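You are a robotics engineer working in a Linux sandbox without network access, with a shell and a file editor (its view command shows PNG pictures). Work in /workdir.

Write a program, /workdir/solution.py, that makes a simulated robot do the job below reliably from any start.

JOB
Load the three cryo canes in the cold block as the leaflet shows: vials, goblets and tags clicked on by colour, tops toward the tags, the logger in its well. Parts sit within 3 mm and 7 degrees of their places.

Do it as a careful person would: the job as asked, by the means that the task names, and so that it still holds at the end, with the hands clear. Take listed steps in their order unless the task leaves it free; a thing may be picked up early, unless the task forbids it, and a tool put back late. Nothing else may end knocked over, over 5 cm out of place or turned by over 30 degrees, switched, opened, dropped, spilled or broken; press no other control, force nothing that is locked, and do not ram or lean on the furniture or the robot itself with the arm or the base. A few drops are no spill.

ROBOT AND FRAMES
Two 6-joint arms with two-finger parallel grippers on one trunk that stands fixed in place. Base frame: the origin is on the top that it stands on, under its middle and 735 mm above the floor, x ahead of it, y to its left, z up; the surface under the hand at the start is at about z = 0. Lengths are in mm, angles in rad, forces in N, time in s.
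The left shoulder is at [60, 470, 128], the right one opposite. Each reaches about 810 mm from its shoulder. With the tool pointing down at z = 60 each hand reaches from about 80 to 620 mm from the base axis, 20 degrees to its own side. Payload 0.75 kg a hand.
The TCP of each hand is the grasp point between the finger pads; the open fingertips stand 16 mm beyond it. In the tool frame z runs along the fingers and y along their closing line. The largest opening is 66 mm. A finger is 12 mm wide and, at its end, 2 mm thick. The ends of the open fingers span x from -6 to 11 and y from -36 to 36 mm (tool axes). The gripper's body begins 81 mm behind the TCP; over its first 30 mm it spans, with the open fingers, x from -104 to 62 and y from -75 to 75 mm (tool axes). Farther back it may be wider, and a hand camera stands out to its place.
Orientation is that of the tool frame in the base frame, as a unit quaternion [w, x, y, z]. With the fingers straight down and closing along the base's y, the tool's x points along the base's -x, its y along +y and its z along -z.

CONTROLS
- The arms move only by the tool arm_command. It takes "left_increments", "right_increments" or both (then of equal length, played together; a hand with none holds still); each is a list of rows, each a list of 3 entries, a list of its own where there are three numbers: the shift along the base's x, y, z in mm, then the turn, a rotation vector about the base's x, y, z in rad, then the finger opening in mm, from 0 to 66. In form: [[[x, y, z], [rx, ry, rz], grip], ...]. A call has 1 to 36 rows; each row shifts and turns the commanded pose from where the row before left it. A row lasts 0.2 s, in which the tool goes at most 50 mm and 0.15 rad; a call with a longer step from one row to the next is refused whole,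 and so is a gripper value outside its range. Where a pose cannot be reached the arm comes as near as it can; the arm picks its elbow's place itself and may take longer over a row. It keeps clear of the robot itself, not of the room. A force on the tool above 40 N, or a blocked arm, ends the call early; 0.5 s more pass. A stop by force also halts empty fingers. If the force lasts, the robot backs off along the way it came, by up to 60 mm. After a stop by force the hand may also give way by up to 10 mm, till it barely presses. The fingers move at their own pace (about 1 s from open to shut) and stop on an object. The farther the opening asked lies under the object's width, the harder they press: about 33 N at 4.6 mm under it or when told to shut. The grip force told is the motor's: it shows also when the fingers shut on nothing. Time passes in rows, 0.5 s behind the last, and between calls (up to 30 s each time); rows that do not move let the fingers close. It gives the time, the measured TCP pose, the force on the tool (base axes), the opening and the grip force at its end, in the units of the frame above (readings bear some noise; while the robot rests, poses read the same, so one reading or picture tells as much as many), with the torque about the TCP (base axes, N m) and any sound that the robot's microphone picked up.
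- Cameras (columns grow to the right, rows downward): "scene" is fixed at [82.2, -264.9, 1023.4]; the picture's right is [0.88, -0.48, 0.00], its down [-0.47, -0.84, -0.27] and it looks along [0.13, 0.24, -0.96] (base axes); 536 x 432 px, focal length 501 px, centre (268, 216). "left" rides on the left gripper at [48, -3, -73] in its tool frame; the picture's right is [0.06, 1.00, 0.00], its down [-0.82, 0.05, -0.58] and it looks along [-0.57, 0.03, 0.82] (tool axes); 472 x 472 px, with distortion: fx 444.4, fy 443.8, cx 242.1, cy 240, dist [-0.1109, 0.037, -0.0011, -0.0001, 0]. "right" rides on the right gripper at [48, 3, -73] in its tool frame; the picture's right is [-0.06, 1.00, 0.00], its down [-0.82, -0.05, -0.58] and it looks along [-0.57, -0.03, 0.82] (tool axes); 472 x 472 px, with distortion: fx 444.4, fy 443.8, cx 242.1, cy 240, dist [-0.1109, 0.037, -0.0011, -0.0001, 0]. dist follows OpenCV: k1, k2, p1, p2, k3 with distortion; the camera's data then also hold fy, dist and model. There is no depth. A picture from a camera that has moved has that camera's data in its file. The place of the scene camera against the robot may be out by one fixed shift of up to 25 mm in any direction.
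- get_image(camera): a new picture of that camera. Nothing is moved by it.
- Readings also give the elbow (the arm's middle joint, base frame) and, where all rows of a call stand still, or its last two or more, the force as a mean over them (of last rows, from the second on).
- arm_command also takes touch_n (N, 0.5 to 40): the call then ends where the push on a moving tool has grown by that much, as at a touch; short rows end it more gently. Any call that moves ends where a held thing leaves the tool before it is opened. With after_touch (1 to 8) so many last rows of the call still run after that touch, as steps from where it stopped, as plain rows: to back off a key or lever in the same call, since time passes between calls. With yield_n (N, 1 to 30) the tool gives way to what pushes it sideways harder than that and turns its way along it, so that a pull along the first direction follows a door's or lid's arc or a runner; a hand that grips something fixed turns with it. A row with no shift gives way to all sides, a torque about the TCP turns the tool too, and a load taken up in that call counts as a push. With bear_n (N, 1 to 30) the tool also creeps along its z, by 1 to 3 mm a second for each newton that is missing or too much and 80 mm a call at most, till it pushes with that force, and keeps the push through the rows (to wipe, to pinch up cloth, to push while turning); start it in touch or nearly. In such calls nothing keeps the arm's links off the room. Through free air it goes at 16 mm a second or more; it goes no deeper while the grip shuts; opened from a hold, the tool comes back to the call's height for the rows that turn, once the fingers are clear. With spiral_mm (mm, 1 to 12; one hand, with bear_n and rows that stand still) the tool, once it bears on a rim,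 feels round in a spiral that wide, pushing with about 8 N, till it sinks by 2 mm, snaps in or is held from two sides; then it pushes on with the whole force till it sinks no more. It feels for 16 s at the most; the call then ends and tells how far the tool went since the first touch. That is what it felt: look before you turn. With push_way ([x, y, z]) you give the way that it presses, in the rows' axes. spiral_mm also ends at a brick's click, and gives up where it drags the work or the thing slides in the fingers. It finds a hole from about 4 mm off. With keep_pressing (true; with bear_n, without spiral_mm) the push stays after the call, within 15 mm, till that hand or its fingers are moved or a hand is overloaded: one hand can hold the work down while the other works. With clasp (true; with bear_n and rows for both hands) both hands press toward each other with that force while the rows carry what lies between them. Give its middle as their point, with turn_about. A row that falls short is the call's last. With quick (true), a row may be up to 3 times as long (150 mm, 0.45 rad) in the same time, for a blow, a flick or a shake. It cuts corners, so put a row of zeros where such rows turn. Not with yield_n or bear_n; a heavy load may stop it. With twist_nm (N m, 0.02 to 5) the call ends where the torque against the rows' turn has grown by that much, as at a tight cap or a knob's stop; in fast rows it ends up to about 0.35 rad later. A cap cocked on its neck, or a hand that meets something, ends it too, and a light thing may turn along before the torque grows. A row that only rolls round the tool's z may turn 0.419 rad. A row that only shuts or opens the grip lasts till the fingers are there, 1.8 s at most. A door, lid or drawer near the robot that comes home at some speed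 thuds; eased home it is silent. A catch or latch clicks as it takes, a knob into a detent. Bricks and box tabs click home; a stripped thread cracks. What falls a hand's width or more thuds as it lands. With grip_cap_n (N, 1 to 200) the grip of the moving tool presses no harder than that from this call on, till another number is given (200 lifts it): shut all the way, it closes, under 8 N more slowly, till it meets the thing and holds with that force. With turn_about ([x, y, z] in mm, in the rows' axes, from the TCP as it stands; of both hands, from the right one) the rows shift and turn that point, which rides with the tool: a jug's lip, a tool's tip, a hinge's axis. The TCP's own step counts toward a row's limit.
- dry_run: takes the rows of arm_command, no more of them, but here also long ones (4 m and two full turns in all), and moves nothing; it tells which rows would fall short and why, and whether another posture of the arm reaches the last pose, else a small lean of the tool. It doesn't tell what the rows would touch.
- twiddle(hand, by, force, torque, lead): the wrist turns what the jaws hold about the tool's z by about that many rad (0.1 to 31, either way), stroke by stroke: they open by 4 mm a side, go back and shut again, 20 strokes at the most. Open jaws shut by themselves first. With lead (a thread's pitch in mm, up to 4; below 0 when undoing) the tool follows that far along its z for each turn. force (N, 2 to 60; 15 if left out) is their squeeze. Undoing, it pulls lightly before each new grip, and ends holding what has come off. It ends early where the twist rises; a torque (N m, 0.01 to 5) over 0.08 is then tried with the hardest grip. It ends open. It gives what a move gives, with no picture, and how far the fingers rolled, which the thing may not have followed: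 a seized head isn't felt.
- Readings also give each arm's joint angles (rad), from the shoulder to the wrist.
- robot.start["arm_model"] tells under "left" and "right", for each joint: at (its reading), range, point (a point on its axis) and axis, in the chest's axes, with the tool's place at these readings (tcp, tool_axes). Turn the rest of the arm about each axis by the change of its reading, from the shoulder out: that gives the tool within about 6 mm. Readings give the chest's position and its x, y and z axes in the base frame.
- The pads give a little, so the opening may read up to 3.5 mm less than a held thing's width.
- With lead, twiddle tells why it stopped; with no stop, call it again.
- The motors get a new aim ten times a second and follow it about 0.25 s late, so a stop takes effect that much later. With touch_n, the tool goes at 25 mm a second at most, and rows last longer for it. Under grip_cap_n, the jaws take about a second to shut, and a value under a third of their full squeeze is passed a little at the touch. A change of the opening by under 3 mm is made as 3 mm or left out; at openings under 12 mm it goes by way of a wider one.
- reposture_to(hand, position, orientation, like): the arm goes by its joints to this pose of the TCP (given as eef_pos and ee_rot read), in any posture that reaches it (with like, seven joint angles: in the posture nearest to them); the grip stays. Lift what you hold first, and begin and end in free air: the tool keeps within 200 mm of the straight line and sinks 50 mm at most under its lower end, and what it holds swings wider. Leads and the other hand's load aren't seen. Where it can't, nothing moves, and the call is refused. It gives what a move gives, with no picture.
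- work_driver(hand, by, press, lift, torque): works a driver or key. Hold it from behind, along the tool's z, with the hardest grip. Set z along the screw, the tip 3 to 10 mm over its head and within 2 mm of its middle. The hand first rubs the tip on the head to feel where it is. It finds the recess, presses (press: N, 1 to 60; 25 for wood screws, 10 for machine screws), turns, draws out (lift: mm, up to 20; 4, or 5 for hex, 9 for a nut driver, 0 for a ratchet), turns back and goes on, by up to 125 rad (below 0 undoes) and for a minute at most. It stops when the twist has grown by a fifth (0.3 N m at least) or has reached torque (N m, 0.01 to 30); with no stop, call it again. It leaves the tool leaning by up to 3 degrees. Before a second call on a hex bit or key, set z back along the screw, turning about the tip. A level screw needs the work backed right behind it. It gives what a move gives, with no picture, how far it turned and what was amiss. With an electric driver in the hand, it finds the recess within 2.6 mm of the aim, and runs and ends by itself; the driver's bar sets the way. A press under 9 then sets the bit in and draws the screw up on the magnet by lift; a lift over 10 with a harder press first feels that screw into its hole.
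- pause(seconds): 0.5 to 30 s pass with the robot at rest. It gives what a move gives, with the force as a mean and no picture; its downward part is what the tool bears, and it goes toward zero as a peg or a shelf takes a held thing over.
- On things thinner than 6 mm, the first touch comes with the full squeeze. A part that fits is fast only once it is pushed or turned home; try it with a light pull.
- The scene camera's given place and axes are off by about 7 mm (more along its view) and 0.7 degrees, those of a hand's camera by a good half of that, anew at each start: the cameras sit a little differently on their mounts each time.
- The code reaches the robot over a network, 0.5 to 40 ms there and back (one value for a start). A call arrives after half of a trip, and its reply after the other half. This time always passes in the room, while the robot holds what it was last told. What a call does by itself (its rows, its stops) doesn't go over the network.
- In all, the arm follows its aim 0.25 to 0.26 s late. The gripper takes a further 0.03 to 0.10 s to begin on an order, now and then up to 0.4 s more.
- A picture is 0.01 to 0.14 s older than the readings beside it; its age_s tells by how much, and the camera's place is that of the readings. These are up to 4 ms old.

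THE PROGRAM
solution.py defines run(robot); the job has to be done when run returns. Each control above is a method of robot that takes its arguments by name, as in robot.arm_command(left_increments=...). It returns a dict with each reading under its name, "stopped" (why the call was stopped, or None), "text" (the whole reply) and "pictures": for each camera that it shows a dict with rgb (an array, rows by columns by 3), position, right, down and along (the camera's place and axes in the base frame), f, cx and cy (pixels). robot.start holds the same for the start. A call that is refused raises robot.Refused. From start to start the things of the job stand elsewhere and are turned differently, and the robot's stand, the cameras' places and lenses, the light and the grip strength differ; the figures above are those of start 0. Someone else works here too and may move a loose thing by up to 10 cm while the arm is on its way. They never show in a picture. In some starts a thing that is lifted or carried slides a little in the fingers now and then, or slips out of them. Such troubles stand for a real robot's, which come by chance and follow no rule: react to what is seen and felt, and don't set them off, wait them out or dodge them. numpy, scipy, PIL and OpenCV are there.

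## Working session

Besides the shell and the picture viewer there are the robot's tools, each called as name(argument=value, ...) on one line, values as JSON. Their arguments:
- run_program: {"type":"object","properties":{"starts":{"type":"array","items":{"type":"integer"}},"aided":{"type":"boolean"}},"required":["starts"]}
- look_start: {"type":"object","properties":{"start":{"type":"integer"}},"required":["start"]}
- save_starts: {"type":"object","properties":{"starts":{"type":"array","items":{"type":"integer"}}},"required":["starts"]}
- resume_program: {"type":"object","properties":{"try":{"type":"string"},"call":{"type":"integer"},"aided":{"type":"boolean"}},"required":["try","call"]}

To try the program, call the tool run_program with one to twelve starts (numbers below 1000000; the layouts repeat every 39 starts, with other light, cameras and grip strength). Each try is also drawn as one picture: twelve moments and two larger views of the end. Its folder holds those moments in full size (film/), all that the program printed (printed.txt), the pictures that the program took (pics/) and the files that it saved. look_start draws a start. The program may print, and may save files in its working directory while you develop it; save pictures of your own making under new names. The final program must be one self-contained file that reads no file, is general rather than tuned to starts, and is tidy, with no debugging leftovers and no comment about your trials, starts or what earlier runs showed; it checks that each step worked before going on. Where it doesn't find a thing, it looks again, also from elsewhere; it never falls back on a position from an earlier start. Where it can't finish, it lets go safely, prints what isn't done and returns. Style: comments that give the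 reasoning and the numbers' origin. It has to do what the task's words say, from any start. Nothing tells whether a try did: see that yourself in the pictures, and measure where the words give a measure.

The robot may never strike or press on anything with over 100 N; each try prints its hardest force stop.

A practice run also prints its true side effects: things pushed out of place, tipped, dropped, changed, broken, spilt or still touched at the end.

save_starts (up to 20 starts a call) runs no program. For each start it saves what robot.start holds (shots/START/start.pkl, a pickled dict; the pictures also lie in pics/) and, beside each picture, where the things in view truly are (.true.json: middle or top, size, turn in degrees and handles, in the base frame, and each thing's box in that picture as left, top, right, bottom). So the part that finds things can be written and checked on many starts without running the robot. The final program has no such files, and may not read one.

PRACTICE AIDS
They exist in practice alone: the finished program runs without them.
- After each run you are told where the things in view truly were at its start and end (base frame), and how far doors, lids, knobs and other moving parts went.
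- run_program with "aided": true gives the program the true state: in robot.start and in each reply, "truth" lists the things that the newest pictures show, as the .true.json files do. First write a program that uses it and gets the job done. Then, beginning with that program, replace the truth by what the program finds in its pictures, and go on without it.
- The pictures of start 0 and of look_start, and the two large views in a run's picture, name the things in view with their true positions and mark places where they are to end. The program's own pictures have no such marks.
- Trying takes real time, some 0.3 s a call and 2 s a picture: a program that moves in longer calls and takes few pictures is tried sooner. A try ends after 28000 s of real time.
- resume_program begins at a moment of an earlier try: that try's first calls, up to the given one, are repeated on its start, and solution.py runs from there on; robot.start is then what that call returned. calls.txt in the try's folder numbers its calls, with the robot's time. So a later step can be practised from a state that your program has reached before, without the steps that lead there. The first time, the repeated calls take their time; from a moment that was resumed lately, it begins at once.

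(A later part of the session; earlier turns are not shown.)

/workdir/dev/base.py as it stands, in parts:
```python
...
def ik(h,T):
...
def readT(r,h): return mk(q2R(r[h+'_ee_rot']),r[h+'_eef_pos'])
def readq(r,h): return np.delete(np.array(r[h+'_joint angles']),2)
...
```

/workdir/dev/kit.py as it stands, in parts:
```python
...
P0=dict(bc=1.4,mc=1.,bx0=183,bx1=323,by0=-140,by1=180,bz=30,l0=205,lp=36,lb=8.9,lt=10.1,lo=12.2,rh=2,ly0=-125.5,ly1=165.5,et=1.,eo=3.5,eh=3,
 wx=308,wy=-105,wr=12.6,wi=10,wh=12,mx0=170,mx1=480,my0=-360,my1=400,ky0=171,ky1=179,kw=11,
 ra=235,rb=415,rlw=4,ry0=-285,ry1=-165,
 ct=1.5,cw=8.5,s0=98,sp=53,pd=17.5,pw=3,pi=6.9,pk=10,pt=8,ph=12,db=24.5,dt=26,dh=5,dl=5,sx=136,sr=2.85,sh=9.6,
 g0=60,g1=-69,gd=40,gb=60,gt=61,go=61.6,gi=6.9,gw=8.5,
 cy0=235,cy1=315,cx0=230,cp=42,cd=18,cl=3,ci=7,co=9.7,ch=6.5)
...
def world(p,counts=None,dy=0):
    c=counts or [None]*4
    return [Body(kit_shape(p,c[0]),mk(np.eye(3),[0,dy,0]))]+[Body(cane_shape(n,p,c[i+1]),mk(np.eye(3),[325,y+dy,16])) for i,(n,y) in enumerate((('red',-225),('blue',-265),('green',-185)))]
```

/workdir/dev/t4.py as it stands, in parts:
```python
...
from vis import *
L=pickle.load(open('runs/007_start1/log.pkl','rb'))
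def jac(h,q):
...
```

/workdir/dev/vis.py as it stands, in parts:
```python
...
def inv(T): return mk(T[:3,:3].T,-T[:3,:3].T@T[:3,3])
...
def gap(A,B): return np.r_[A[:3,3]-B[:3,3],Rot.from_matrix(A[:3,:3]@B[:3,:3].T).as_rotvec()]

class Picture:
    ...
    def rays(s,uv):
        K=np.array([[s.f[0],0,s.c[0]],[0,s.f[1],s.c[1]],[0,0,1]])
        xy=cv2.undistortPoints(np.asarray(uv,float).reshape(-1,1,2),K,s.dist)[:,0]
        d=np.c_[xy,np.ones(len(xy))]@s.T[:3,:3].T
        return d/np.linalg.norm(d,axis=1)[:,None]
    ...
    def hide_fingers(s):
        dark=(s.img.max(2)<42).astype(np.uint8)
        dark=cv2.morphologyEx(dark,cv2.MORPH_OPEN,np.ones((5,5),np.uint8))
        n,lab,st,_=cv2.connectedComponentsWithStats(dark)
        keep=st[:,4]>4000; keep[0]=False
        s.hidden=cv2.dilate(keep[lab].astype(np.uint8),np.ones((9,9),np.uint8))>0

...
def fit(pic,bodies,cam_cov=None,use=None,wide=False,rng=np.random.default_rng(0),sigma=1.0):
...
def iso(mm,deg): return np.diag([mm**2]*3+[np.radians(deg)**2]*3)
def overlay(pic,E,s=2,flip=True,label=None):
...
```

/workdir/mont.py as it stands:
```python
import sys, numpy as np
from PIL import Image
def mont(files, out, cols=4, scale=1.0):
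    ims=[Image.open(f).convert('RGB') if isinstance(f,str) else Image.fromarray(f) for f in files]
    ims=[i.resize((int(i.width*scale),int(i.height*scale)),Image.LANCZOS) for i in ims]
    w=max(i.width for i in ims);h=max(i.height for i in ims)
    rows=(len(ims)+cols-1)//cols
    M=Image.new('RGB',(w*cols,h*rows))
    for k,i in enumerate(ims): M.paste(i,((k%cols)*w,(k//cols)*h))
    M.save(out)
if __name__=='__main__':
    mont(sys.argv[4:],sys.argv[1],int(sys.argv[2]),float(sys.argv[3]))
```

```bash
cd /workdir; export OMP_NUM_THREADS=1; cat > dev/t5.py <<'E'
import sys; sys.path[:0]=['/workdir','/workdir/dev']
from kit import *
L=pickle.load(open(sys.argv[1]+'/log.pkl','rb'));h='right'
qp=None;cp=None
f=lambda a:' '.join(f'{x*1e3:4.0f}' for x in a)
for i,e in enumerate(L):
    if e['tag']=='pic': continue
    r=e['r']; q=ik(h,readT(r,h)); q2=readq(r,h)
    if qp is None: qp=q2
    if e['c'] is not None:
        print(i,e['tag'],'dc',f(e['c']-cp)[:4] if cp is not None else '','lag',f(e['c']-q2),'| dq',f(q2-qp),'|',f'{r["clock"]}'); cp=e['c']
    else: print(i,e['tag'],np.array(r[h+'_eef_pos']),'dq',f(q2-qp),r[h+'_contact_force'],r[h+'_grip_force'],r['clock'],r.get('stopped'))
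    qp=q2
E
python3 dev/t5.py runs/008_start1
```

```text
0 start [289.6   0.6 228.3] dq    0    0    0    0    0    0 [1.6, 0.8, 0.3] 0.0 0.0 None
1 zero [289.2   0.9 228.3] dq    0    2   -3    1    2    2 [-1.5, -3.6, -1.5] 0.1 1.1 None
2 rep dc  lag    1  -30    3    0   -9   -0 | dq   -9 -506 1295   -3 -756 -1575 | 3.3
3 zero dc    0 lag    1  -30    1    0   -9   -0 | dq    0    0    2    0    0    0 | 4.4
4 st dc    4 lag   -1  -26   -3    4   -3    2 | dq    6    0    0    0   -2    2 | 5.2
5 st dc    4 lag    2  -22   -7    6   -1   -3 | dq    1    0    0    2    2    9 | 5.9
6 st dc    4 lag    4  -18  -11    2    3    1 | dq    2    0    0    8    0    0 | 6.6
7 st dc    4 lag    3  -14  -15    4    5    2 | dq    5    0    0    2    2    3 | 7.3
8 st dc    4 lag    3  -10  -13    1    2    2 | dq    4    0   -6    7    7    4 | 8.1
9 st dc    4 lag    0   -6  -16    5    6    3 | dq    7    0   -1    0    0    3 | 8.8
10 st dc    4 lag    1   -4  -16    9    5    2 | dq    3    2   -4    0    5    5 | 9.5
11 st dc    4 lag    3   -5  -13    2    2    6 | dq    2    5   -7   11    7    0 | 10.2
12 st dc    4 lag    2   -4  -17    5    4    6 | dq    5    3    0    1    2    4 | 11.0
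13 st dc    4 lag    2   -7   -9    5   -4   -0 | dq    4    7  -12    4   12   10 | 11.7
14 st dc    4 lag    3   -5  -13    2    0    2 | dq    3    2    0    7    0    2 | 12.4
15 st dc    4 lag    2   -3  -17    6    4    1 | dq    5    2    0    0    0    5 | 13.1
16 st dc   -4 lag   -2   -7   -9    2   -2   -3 | dq    0    0   -4    0    2    0 | 13.9
17 st dc   -4 lag   -5  -11   -5    0   -7   -6 | dq   -1    0    0   -2    1   -1 | 14.6
18 st dc   -4 lag   -2  -15   -3   -1   -1    3 | dq   -7    0    2   -3  -10  -13 | 15.4
19 st dc   -4 lag    0  -19    1   -3   -7    2 | dq   -6    0    0   -2    2   -3 | 16.1
20 st dc   -4 lag   -4  -23    1    4   -7   -2 | dq    0    0    4  -11   -4    0 | 16.9
21 st dc   -4 lag   -3  -27   -2    1   -6   -2 | dq   -5    0    7   -1   -5   -4 | 17.6
22 st dc   -4 lag   -4  -31    2   -3  -10   -3 | dq   -3    0    0    0    0   -3 | 18.3
23 st dc   -4 lag   -4  -29    1   -1   -7   -5 | dq   -4   -6    5   -6   -7   -2 | 19.0
24 st dc   -4 lag   -5  -30    0    0   -4   -0 | dq   -3   -3    5   -5   -7   -9 | 19.8
25 st dc   -4 lag   -2  -32    2   -4   -8    3 | dq   -7   -2    2    0    0   -7 | 20.5
26 st dc   -4 lag   -2  -29   -1   -3   -7   -1 | dq   -4   -7    7   -5   -5    0 | 21.2
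27 st dc   -4 lag   -3  -28    0   -2   -7   -2 | dq   -3   -5    3   -5   -4   -3 | 21.9
28 st dc   -4 lag   -2  -29   -2   -1   -4   -4 | dq   -5   -3    6   -5   -7   -2 | 22.7
29 st dc   -4 lag   -4  -27   -5   -1   -1   -0 | dq   -2   -6    7   -4   -7   -8 | 23.4
30 st dc   -4 lag   -1  -31   -1   -3   -3    2 | dq   -7    0    0   -2   -2   -6 | 24.1
31 st dc   -4 lag   -1  -27   -4   -4   -4   -2 | dq   -4   -8    7   -3   -3    0 | 24.8
32 st dc    4 lag    3  -23   -9    0    4    3 | dq    0    0    1    0   -4   -1 | 25.6
33 st dc    4 lag    3  -19  -13    2    4    6 | dq    4    0    0    2    4    1 | 26.3
34 st dc    4 lag    0  -15  -16    5    5    6 | dq    7    0   -1    1    3    4 | 27.0
35 st dc    4 lag    4  -11  -11    2    0    3 | dq    0    0   -9    7    9    7 | 27.7
36 st dc    4 lag    1   -7  -13    6    2    2 | dq    7    0   -2    0    2    5 | 28.5
37 st dc    4 lag    2   -3  -17    3    6    4 | dq    3    0    0    7    0    2 | 29.3
38 st dc    4 lag    0   -2  -18    7    5    3 | dq    6    3   -3    0    5    5 | 30.0
39 st dc    4 lag   -1   -5  -13    6   -2   -3 | dq    5    7   -9    5   11   10 | 30.7
40 st dc    4 lag    3   -1  -15    3    2    1 | dq    0    0   -2    7    0    0 | 31.5
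41 st dc    4 lag   -1   -2  -17    7    5   -2 | dq    8    5   -2    0    1    7 | 32.2
42 st dc    4 lag    1   -5  -14    7    0    2 | dq    2    7   -7    4    9    0 | 32.9
43 st dc    4 lag    3   -3  -15    6    2    4 | dq    2    2   -3    5    2    2 | 33.6
44 st dc    4 lag    0   -3  -15    8    4    3 | dq    7    4   -4    2    2    5 | 34.4
45 st dc    4 lag    1   -5  -16    2    5    5 | dq    3    6   -3   10    3    2 | 35.1
46 st dc    4 lag    1   -5  -11    6    0    5 | dq    4    4   -9    0    9    4 | 35.8
47 st dc    4 lag    0   -4  -12    3   -3   -3 | dq    5    3   -3    7    7   12 | 36.6
48 pause dc    0 lag    0   -4  -12    1   -3   -3 | dq    0    0    0    2    0    0 | 38.2
49 pause dc    0 lag    0   -4  -12    1   -3   -3 | dq    0    0    0    0    0    0 | 41.7
50 pause dc    0 lag    0   -4  -12    1   -3   -3 | dq    0    0    0    0    0    0 | 52.2
51 big dc  -60 lag   -1  -30    1   -2   -9   -2 | dq  -59  -34   47  -57  -54  -61 | 53.1
52 zero dc    0 lag   -1  -30   -1    0   -7   -2 | dq    0    0    2   -2   -2    0 | 53.8
53 pause dc    0 lag   -1  -30   -1    0   -7   -2 | dq    0    0    0    0    0    0 | 56.4
54 big dc   60 lag    0   -3  -13    4    1    2 | dq   59   33  -48   56   52   56 | 57.3
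55 zero dc    0 lag    0   -3  -13    4   -1    2 | dq    0    0    0    0    2    0 | 58.0
56 pause dc    0 lag    0   -3  -13    4   -1    2 | dq    0    0    0    0    0    0 | 60.5
57 big dc  -15 lag   -1  -18    2   -2  -13   -4 | dq  -14    0    0   -9   -3   -9 | 61.4
58 zero dc    0 lag   -1  -18    2   -2  -13   -2 | dq    0    0    0    0    0   -2 | 62.2
59 pause dc    0 lag   -1  -18    2   -2  -13   -2 | dq    0    0    0    0    0    0 | 64.7
60 big dc  -15 lag   -4  -29    1   -3   -7   -0 | dq  -12   -4   16  -14  -21  -17 | 65.6
61 zero dc    0 lag   -2  -27   -1   -3   -5   -0 | dq   -2   -2    2    0   -2    0 | 66.3
62 pause dc    0 lag   -2  -27   -1   -3   -5   -0 | dq    0    0    0    0    0    0 | 68.8
63 big dc  -15 lag   -2  -30    0   -4   -4    1 | dq  -15  -12   14  -14  -16  -16 | 69.8
64 zero dc    0 lag   -2  -29   -2   -2   -2    3 | dq    0   -1    2   -2   -2   -2 | 70.5
65 pause dc    0 lag   -2  -29   -2   -2   -2    3 | dq    0    0    0    0    0    0 | 73.0
66 big dc  -15 lag   -4  -30    1    0   -9   -5 | dq  -13  -14   12  -17   -8   -7 | 73.9
67 zero dc    0 lag   -3  -30   -1    0   -5   -5 | dq   -1    0    2    0   -4    0 | 74.7
68 pause dc    0 lag   -3  -30   -1    0   -5   -5 | dq    0    0    0    0    0    0 | 77.2
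69 big dc   30 lag    1   -1  -20    4    7   -0 | dq   26    1  -11   26   18   25 | 78.1
70 zero dc    0 lag    1   -1  -18    4    4   -0 | dq    0    0   -2    0    3    0 | 78.8
71 pause dc    0 lag    1   -1  -18    4    4   -0 | dq    0    0    0    0    0    0 | 81.3
72 big dc   30 lag    0   -4  -15    4    2    1 | dq   31   33  -33   30   32   29 | 82.4
73 zero dc    0 lag    0   -6  -10    4   -3    1 | dq    0    2   -5    0    5    0 | 83.1
74 pause dc    0 lag    0   -6  -10    4   -3    1 | dq    0    0    0    0    0    0 | 85.6
75 slow dc  -60 lag   -3  -28   -2   -3   -2   -2 | dq  -57  -38   52  -53  -61  -57 | 88.5
76 zero dc    0 lag   -1  -28   -2   -3    0   -0 | dq   -2    0    0    0   -2   -2 | 89.3
77 pause dc    0 lag   -1  -28   -2   -3    0   -0 | dq    0    0    0    0    0    0 | 91.8
78 slow dc   60 lag    2   -3  -17    6    2    4 | dq   57   35  -45   51   58   56 | 94.7
79 zero dc    0 lag    2   -3  -17    6    2    4 | dq    0    0    0    0    0    0 | 95.4
80 pause dc    0 lag    2   -3  -15    6    2    4 | dq    0    0   -2    0    0    0 | 97.9
81 tiny dc    1 lag    1   -2  -16    7    3    3 | dq    2    0    0    0    0    2 | 98.7
82 tiny dc    1 lag    2   -2  -17    8    4    3 | dq    0    1    0    0    0    1 | 99.4
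83 tiny dc    1 lag   -1   -3  -15    9    4    2 | dq    4    2   -3    0    1    2 | 100.1
84 tiny dc    1 lag    0   -2  -16   10    5    1 | dq    0    0    0    0    0    2 | 100.8
85 tiny dc    1 lag    0   -1  -17    1    4    4 | dq    1    0    0   10    2   -2 | 101.6
86 tiny dc    1 lag    1   -4  -14    2    3    5 | dq    0    4   -4    0    2    0 | 102.3
87 tiny dc    1 lag    2   -3  -15    3    4    4 | dq    0    0    0    0    0    2 | 103.0
88 tiny dc    1 lag    3   -3  -16    4    5    5 | dq    0    1    0    0    0    0 | 103.7
89 grip dc    0 lag    3   -5  -13    4   -2    3 | dq    0    2   -3    0    7    2 | 105.1
90 grip dc    0 lag    1   -5  -13    4   -2    2 | dq    2    0    0    0    0    1 | 106.4
91 grip dc    0 lag    1   -5  -13    2   -2    2 | dq    0    0    0    2    0    0 | 107.9
92 rep dc  -56 lag    1  -30    0   -3   -5   -4 | dq  -56  -31   43  -51  -53  -50 | 108.7
93 touch [ 243.8 -101.9   42.5] dq   -1   63  107   -1 -192    0 [-1.4, -3.2, -0.7] 24.7 112.3 stopped in row 15 (right hand): the force on the tool changed by as much as was asked; the commanded pose now lies on the row's line, as far along as the tool got
95 bear [ 244.  -101.7   42.4] dq    0    0    2    0   -3   -7 [1.4, 0.7, 7.8] 25.2 115.8 None
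97 bear [ 244.1 -101.2   42.4] dq    0   -2    1    0   -7    0 [-1.5, -3.1, 17.5] 25.6 119.4 None
99 bear [245.2 -99.7  42.5] dq    0   -4    4    0  -14    1 [-2.7, -6.2, 32.0] 25.3 123.0 None
101 bear [245.2 -99.6  42.5] dq    0    0    0    0    0    0 [-3.0, -7.4, 33.4] 25.2 126.5 None
103 up [245.2 -99.6  42.5] dq    0    0    0    0    0    0 [-3.4, -5.9, 24.7] 25.5 127.2 None
104 up [245.1 -99.5  42.5] dq    0    0    0    0    0    0 [-3.7, -7.1, 16.2] 25.2 128.0 None
105 up [245.1 -99.5  42.5] dq    0    2    0    0    2   -1 [-1.8, -5.7, 8.1] 25.5 128.7 None
106 up [ 244.1 -100.9   42.4] dq    0    0   -2    0   10   -2 [-2.2, -3.8, 1.9] 25.5 129.4 None
107 up [ 242.6 -103.5   42.4] dq    0    2   -2    0   16    0 [-1.5, -2.8, -0.6] 24.9 130.1 None
108 up [ 242.3 -105.2   42.6] dq    0    0    0   -2    9    0 [-1.0, -3.9, -3.7] 25.5 130.9 None
109 up [ 242.3 -105.2   44.1] dq    0    0   -5    0   10    0 [-1.5, -2.0, -4.6] 24.7 131.6 None
110 up [ 242.1 -105.4   46.5] dq    1    0   -9    0   16    0 [0.9, 0.1, -5.9] 25.2 132.3 None
111 up [ 242.  -105.4   49.9] dq    0   -7   -3    0   10    0 [1.2, 0.7, -6.5] 25.9 133.0 None
112 up [ 241.9 -105.5   53.8] dq    0   -5   -5    0   11    0 [0.0, -0.5, -5.8] 25.4 133.8 None
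114 down [ 242.4 -104.6   53.9] dq    0    0    0    0   -5    0 [1.4, 3.1, -1.2] 25.3 135.1 None
115 down [ 243.5 -102.6   53.8] dq   -1   -2    0    0  -11    0 [3.0, 6.3, 0.0] 25.0 136.4 None
116 down [ 243.7 -102.1   52.8] dq    0    0    3    0  -10    2 [1.6, 3.3, 2.3] 25.1 137.8 None
117 down [ 244.3 -101.5   51.1] dq    0    2    7    0  -14    0 [0.7, 0.0, 4.8] 25.1 139.1 None
118 down [ 244.1 -101.5   46.9] dq    0    5    5    0  -11    0 [1.0, 1.7, 3.2] 25.1 140.4 None
119 down [ 244.3 -101.6   43.2] dq    0    7    6    0  -12    0 [1.5, 1.0, 4.6] 25.2 141.7 None
120 down [ 244.2 -101.8   42.7] dq    0    0    0    0   -2    0 [0.6, 0.2, 13.3] 25.1 143.1 None
121 down [ 244.4 -101.4   42.7] dq    0   -2    3    0   -7    1 [-0.6, -1.8, 19.7] 25.4 144.4 None
122 down [ 244.7 -100.4   42.6] dq    0    0    0    0   -5    2 [-2.2, -4.3, 25.8] 25.0 145.7 None
123 down [245.3 -99.6  42.4] dq    0   -2    4    0   -9    2 [-3.2, -6.6, 34.1] 25.4 147.0 None
124 down [243.9 -99.2  42.8] dq    5   -1    1   -2    0    3 [-0.3, -0.5, 0.3] 0.1 148.0 stopped in row 3 (right hand): the force on the tool passed its limit at 46 N (the readings are from after the stop); the commanded pose is now the measured one
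126 up [244.  -98.8 112.8] dq    0  -81 -134    0  234    0 [0.8, 1.0, -5.7] 0.1 149.4 None
```

```bash
cd /workdir; export OMP_NUM_THREADS=1; cat > dev/t6.py <<'E'
import sys; sys.path[:0]=['/workdir','/workdir/dev']
from kit import *
from mont import mont
p=pickle.load(open('dev/ba.pkl','rb'))[0]; B=world({**P0,**p}); ims=[]
for run in sys.argv[1:]:
    L=pickle.load(open(run+'/log.pkl','rb'));h='right'; ref=None
    for i,e in enumerate(L):
        if e['tag']!='pic': continue
        pic=Picture(e['pic']); pic.hide_fingers(); Tr=readT(e['r'],h); M=inv(Tr)@pic.given
        if ref is not None: pic.T=ref@pic.given
        E=fit(pic,B,iso(8,3) if ref is None else iso(2,1),wide=True)
        if ref is None: ref=pic.T@inv(pic.given)
        T=pic.T@inv(M); print(i,round(E['score'],2),T[:3,3],gap(T,Tr)*[1,1,1,57,57,57],e['r'][h+'_contact_force'],np.sqrt(np.diag(E['cov']))*[1,1,1,57,57,57])
        ims.append(overlay(pic,E,1))
mont(ims,'v/a.png',4,.8)
E
python3 dev/t6.py runs/008_start1 runs/008_start3
```

```text
94 0.98 [240.81 -97.37  48.05] [-2.99  4.53  5.55  2.72  2.89 -3.22] [-1.4, -3.2, -0.7] [0.3  0.39 0.2  0.26 0.16 0.04]
96 0.99 [240.83 -97.43  48.07] [-3.17  4.27  5.67  2.63  2.91 -3.22] [1.4, 0.7, 7.8] [0.29 0.37 0.2  0.25 0.16 0.04]
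98 1.0 [240.82 -97.04  47.85] [-3.28  4.16  5.45  2.62  2.95 -3.22] [-1.5, -3.1, 17.5] [0.28 0.36 0.19 0.25 0.15 0.04]
100 1.0 [242.14 -95.63  48.16] [-3.06  4.07  5.66  2.67  3.   -3.19] [-2.7, -6.2, 32.0] [0.29 0.39 0.2  0.27 0.16 0.04]
102 1.0 [242.13 -95.66  48.13] [-3.07  3.94  5.63  2.67  3.02 -3.19] [-3.0, -7.4, 33.4] [0.29 0.38 0.2  0.26 0.16 0.04]
113 0.85 [ 238.23 -101.34   59.15] [-3.67  4.16  5.35  2.55  2.54 -3.22] [0.0, -0.5, -5.8] [0.21 0.4  0.2  0.24 0.1  0.03]
125 1.0 [239.92 -95.2   48.61] [-3.98  4.    5.81  2.71  3.02 -3.19] [-0.3, -0.5, 0.3] [0.29 0.33 0.18 0.23 0.16 0.04]
94 0.89 [238.97 -95.67  51.52] [-4.43  5.13  4.92  1.96 -1.26  1.25] [1.0, 3.6, 2.1] [0.32 0.44 0.21 0.29 0.17 0.04]
96 0.89 [238.85 -95.96  51.6 ] [-4.45  5.14  4.9   1.97 -1.25  1.25] [0.9, 1.3, 9.1] [0.32 0.43 0.21 0.28 0.17 0.04]
98 0.9 [238.88 -96.13  51.84] [-4.42  4.97  5.14  2.17 -1.06  1.29] [-1.6, -1.8, 17.7] [0.26 0.39 0.2  0.26 0.14 0.04]
100 0.9 [238.81 -96.58  51.91] [-4.49  4.62  5.21  2.17 -1.07  1.27] [-5.2, -9.4, 34.0] [0.26 0.38 0.2  0.25 0.14 0.04]
102 0.91 [238.85 -96.5   51.88] [-4.55  4.6   5.18  2.13 -1.06  1.27] [-5.4, -8.9, 33.0] [0.26 0.37 0.2  0.24 0.14 0.04]
113 0.91 [ 236.83 -101.23   62.82] [-4.37  4.77  4.82  2.12 -1.35  1.22] [-0.3, -0.1, -5.7] [0.2  0.41 0.19 0.23 0.09 0.03]
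125 0.89 [239.93 -96.78  51.95] [-4.17  4.52  4.95  1.88 -1.29  1.19] [-0.1, -0.5, -0.8] [0.3  0.34 0.18 0.22 0.16 0.04]
```

View /workdir/v/a.png

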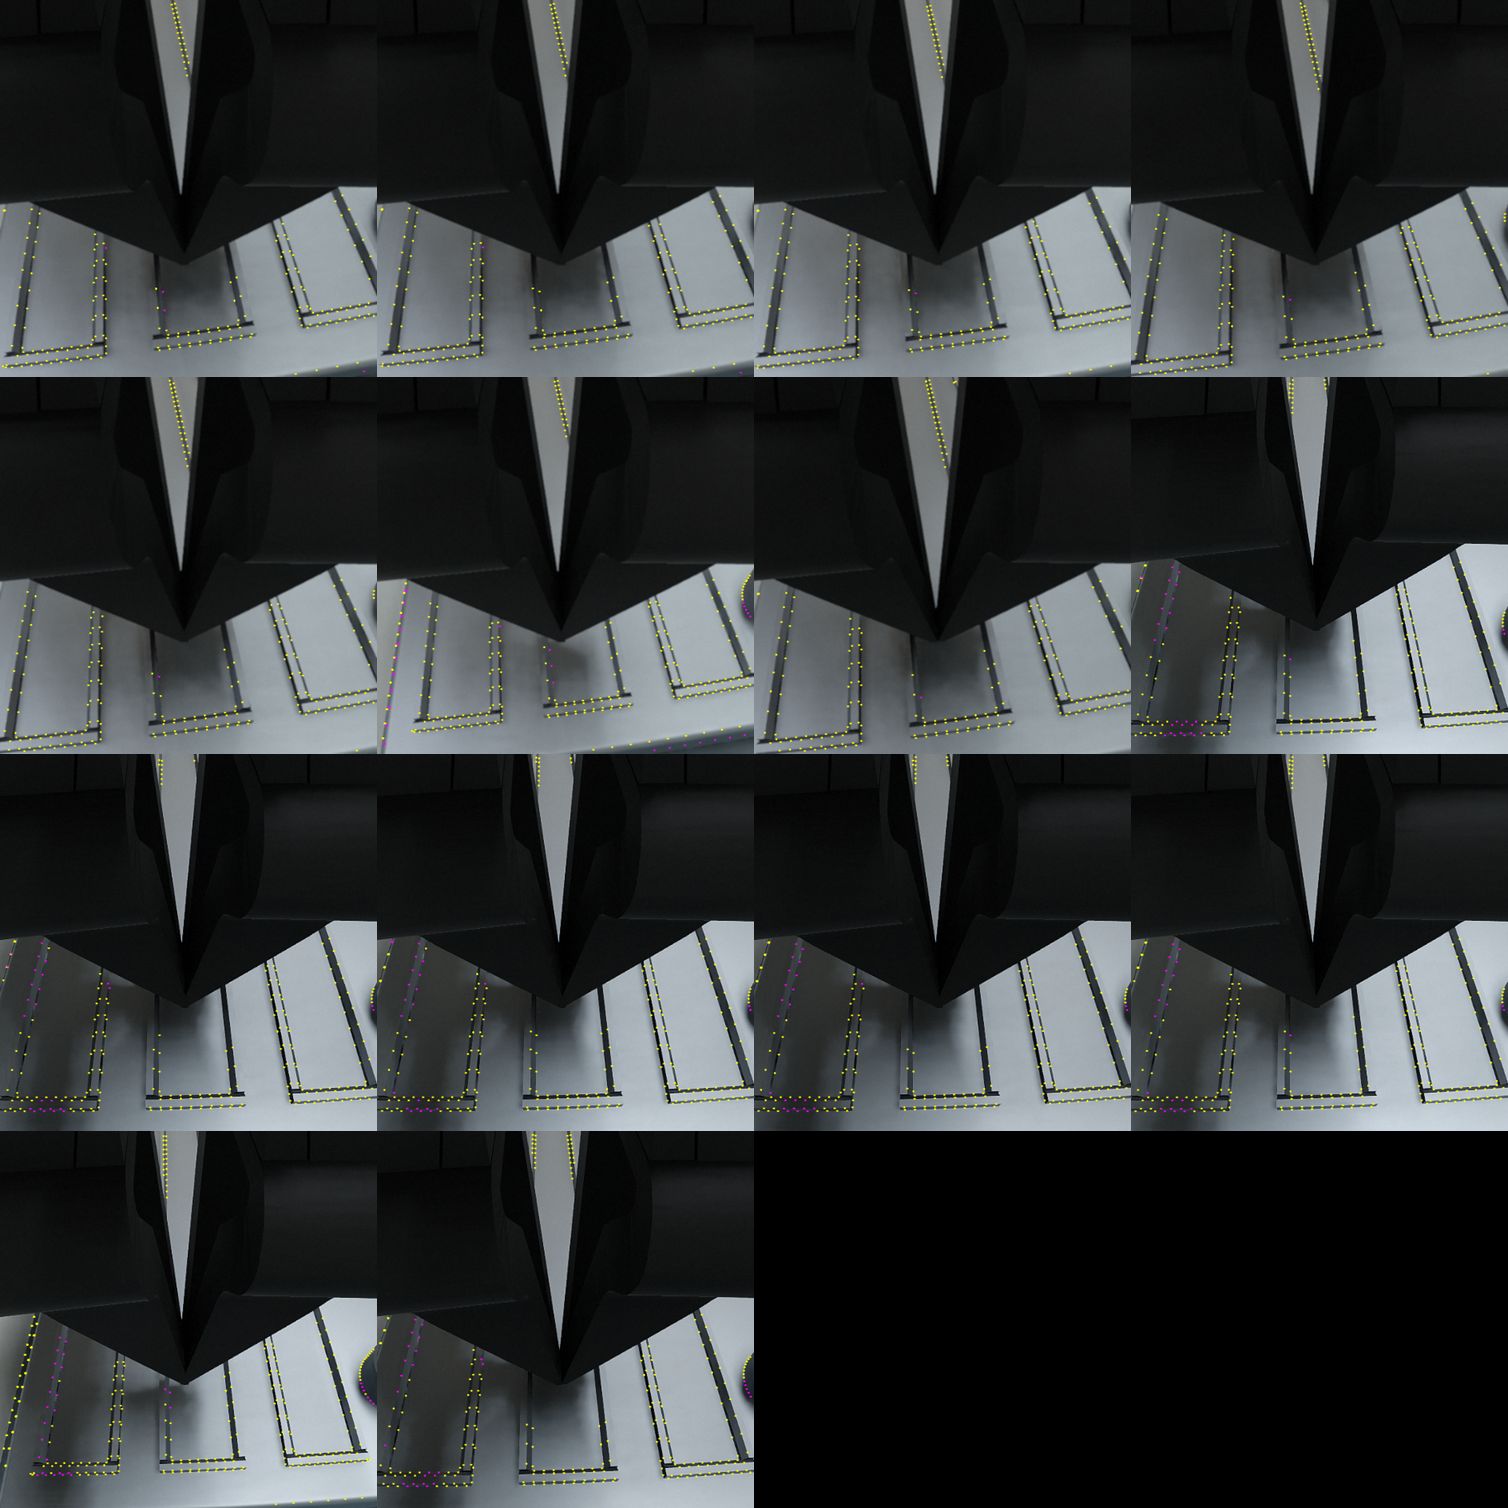

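```bash
cd /workdir; export OMP_NUM_THREADS=1; cat > dev/t7.py <<'E'
import sys; sys.path[:0]=['/workdir','/workdir/dev']
from kit import *
from mont import mont
p,Ts=pickle.load(open('dev/ba.pkl','rb')); B=world({**P0,**p})
L=pickle.load(open('runs/007_start1/log.pkl','rb'))
ims=[]
for i in (3,70,72,104):
    pic=Picture(L[i]['pic'])
    im=cv2.resize(pic.rgb,None,fx=2,fy=2,interpolation=cv2.INTER_CUBIC)
    for v in range(0,im.shape[0],100): cv2.line(im,(0,v),(10,v),(255,255,0)); cv2.putText(im,str(v//2),(10,v+4),0,.45,(255,255,0))
    for u in range(0,im.shape[1],100): cv2.line(im,(u,0),(u,10),(255,255,0)); cv2.putText(im,str(u//2),(u-10,22),0,.45,(255,255,0))
    ims.append(im)
mont(ims,'v/a.png',2,1)
E
python3 dev/t7.py
```

```text
(no output)
```

View /workdir/v/a.png

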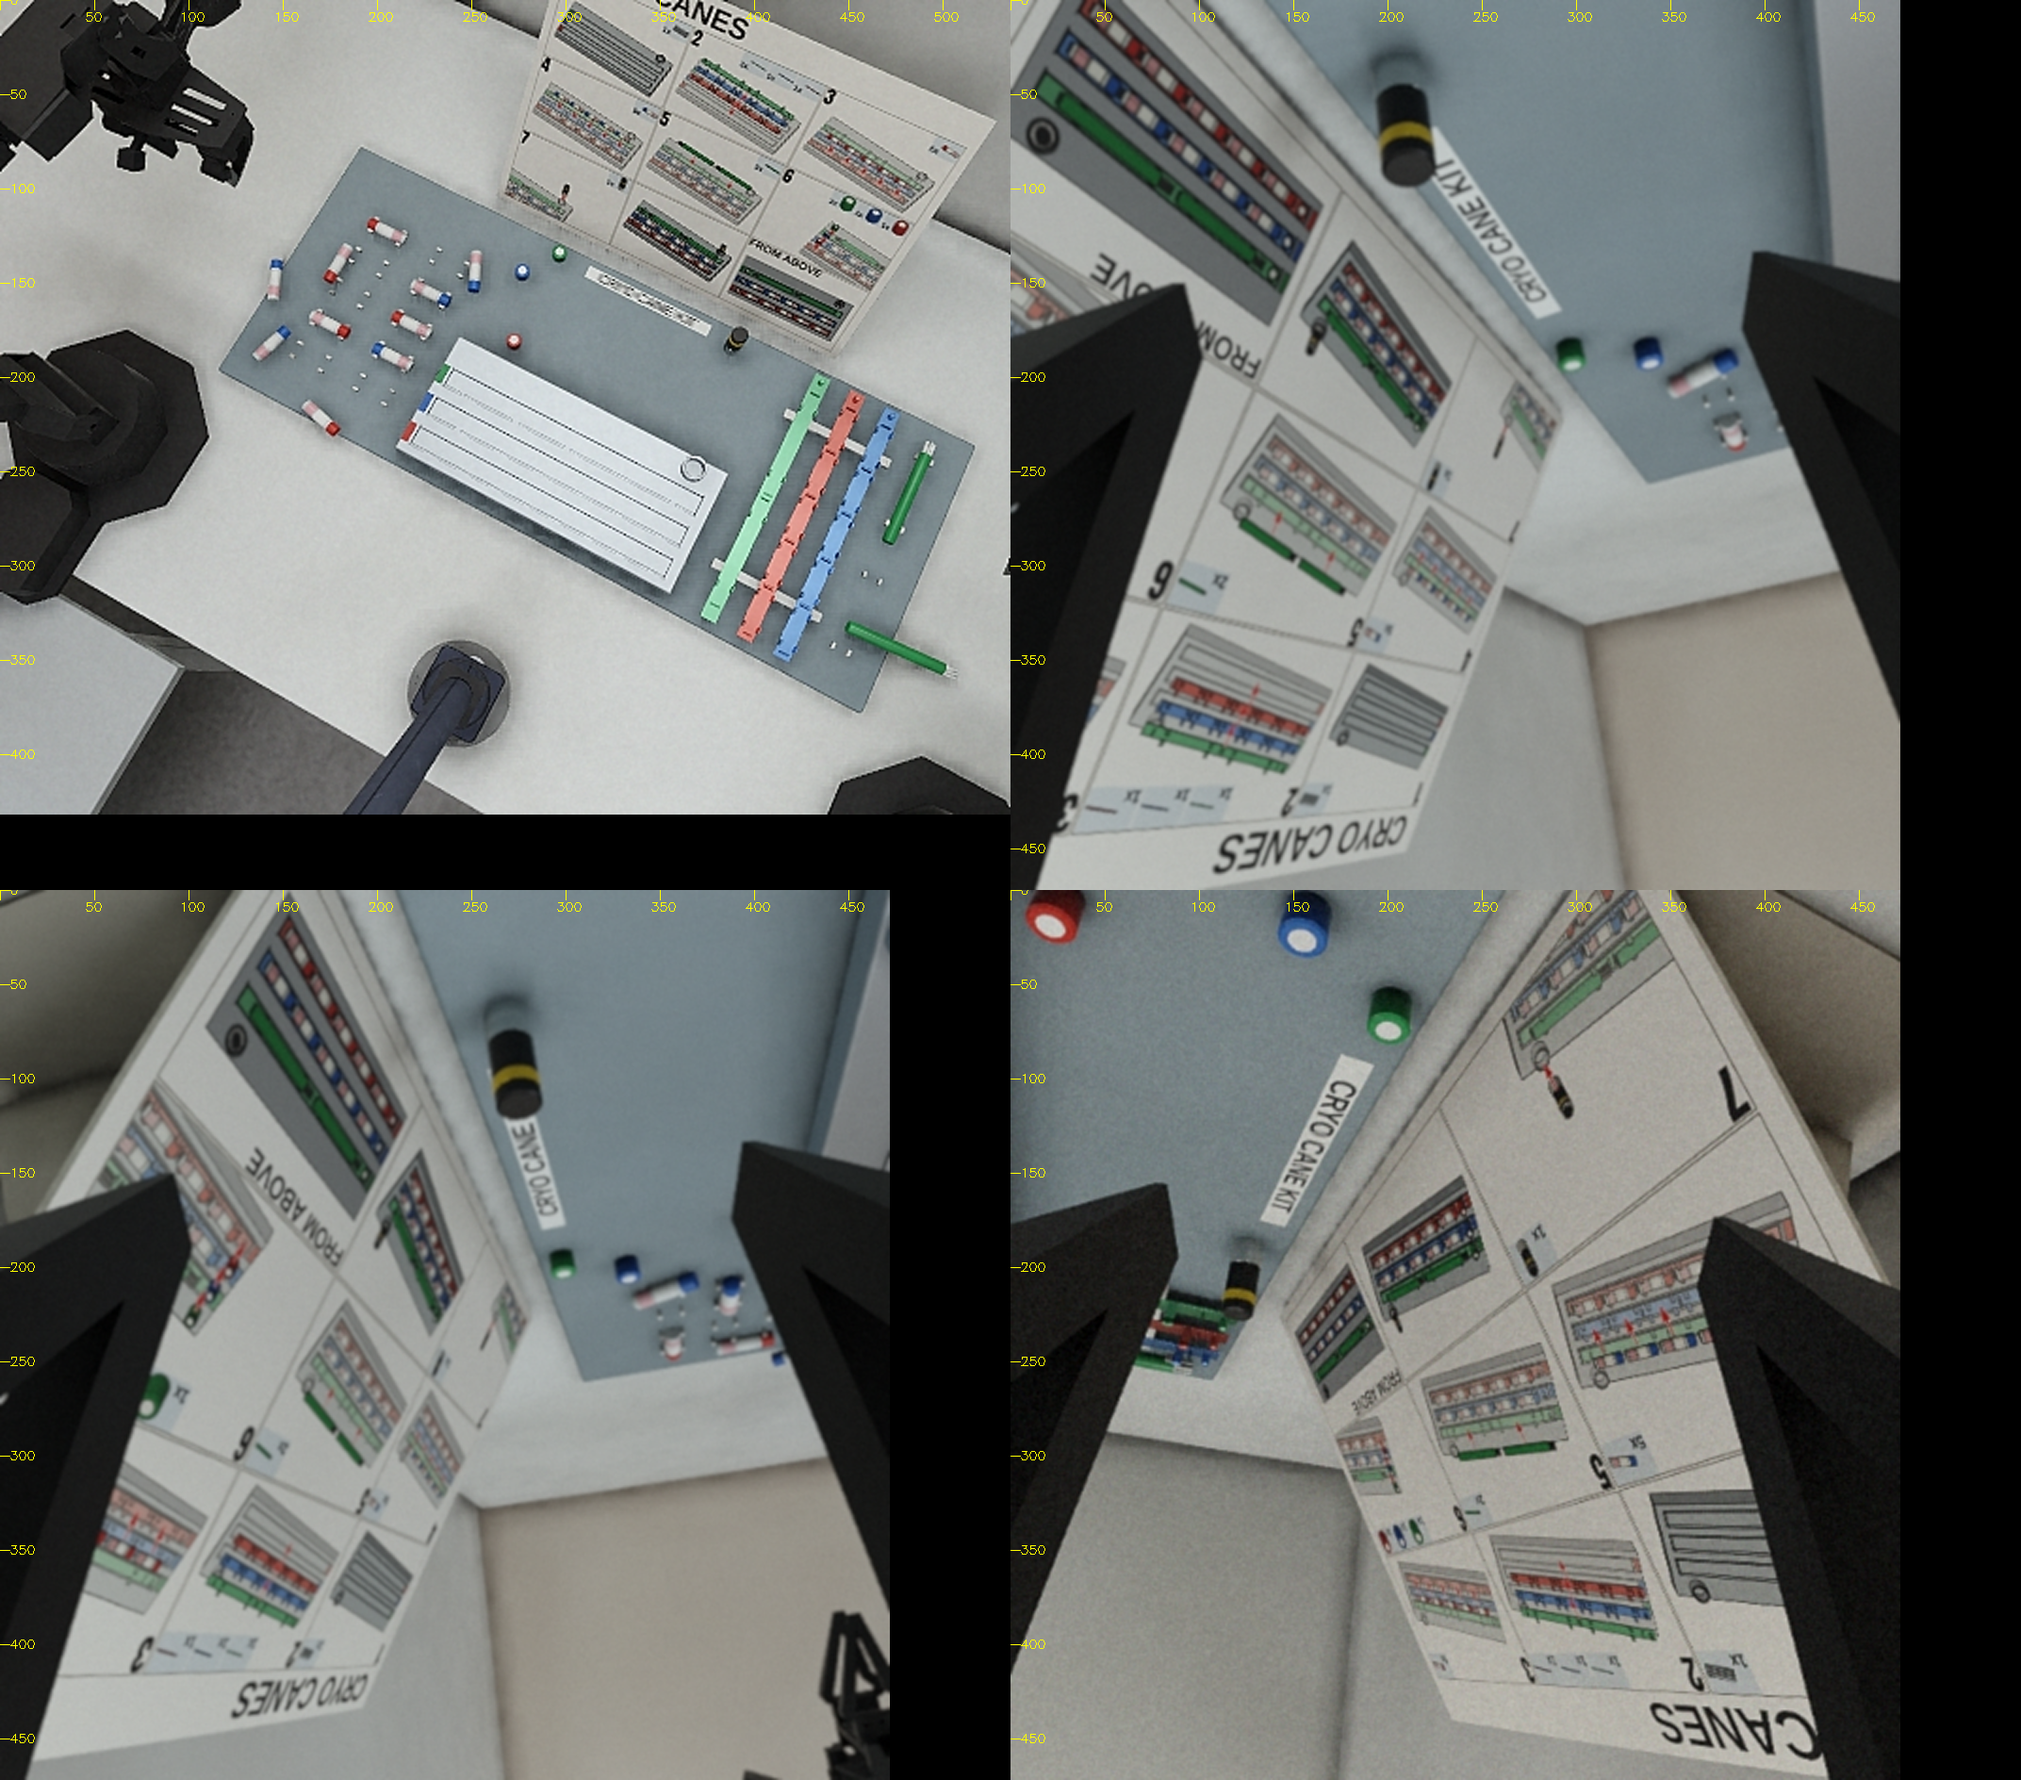

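```bash
cd /workdir; export OMP_NUM_THREADS=1; cat > dev/t7.py <<'E'
import sys; sys.path[:0]=['/workdir','/workdir/dev']
from kit import *
p,Ts=pickle.load(open('dev/ba.pkl','rb')); B=world({**P0,**p})
L=pickle.load(open('runs/007_start1/log.pkl','rb'))
P={i:Picture(L[i]['pic']) for i in (3,70,72,104)}
for i in (70,72,104): P[i].T=Ts[i]
E=fit(P[3],B,iso(12,1),wide=True); print(E['score'],gap(P[3].T,P[3].given))
def tri(obs):
    A=0;b=0
    for i,uv in obs:
        d=P[i].rays([uv])[0]; M=np.eye(3)-np.outer(d,d); A=A+M; b=b+M@P[i].T[:3,3]
    return np.linalg.solve(A,b)
print(tri([(3,(263.3,109.1)),(70,(293.7,216)),(72,(281.6,224.5))]))
print(tri([(3,(442.6,187.8)),(104,(143.7,224.5))]))
print(tri([(3,(528.6,64)),(104,(234.4,440.5))]))
print(tri([(70,(209.8,452)),(72,(194,434.3))]))
print({k:round(float(v),2) for k,v in p.items()})
E
python3 dev/t7.py
```

```text
0.8832844574780059 [  3.93   4.26 -15.12   0.01   0.    -0.01]
[494.57 224.02   2.27]
[ 501.7  -188.34    5.59]
[ 647.87 -191.06  266.44]
[630.   192.64 266.61]
{'bc': 0.15, 'mc': 4.7, 'bx0': 183.98, 'bx1': 322.19, 'by0': -139.0, 'by1': 178.83, 'bz': 29.87, 'l0': 205.0, 'lp': 36.13, 'lb': 8.92, 'lt': 10.34, 'lo': 12.23, 'rh': 2.75, 'ly0': -125.91, 'ly1': 165.85, 'et': 1.41, 'eo': 3.3, 'eh': 2.86, 'wx': 308.07, 'wy': -105.13, 'wr': 12.69, 'wi': 10.02, 'wh': 11.04, 'mx0': 169.44, 'mx1': 481.64, 'my0': -361.15, 'my1': 400.86, 'ky0': 170.58, 'ky1': 178.62, 'kw': 11.04, 'ra': 235.09, 'rb': 414.92, 'rlw': 4.85, 'ry0': -284.61, 'ry1': -165.4, 'ct': 1.34, 'cw': 8.58, 's0': 98.11, 'sp': 53.01, 'pd': 17.5, 'pw': 2.88, 'pi': 6.78, 'pk': 10.35, 'pt': 7.73, 'ph': 11.32, 'db': 24.75, 'dt': 25.9, 'dh': 5.72, 'dl': 5.15, 'sx': 136.12, 'sr': 2.87, 'sh': 9.3, 'g0': 60.08, 'g1': -67.9, 'gd': 40.0, 'gb': 60.37, 'gt': 61.4, 'go':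 62.02, 'gi': 6.79, 'gw': 8.58, 'cy0': 234.99, 'cy1': 315.09, 'cx0': 230.21, 'cp': 42.02, 'cd': 17.99, 'cl': 2.9, 'ci': 6.99, 'co': 9.71, 'ch': 6.71}
```

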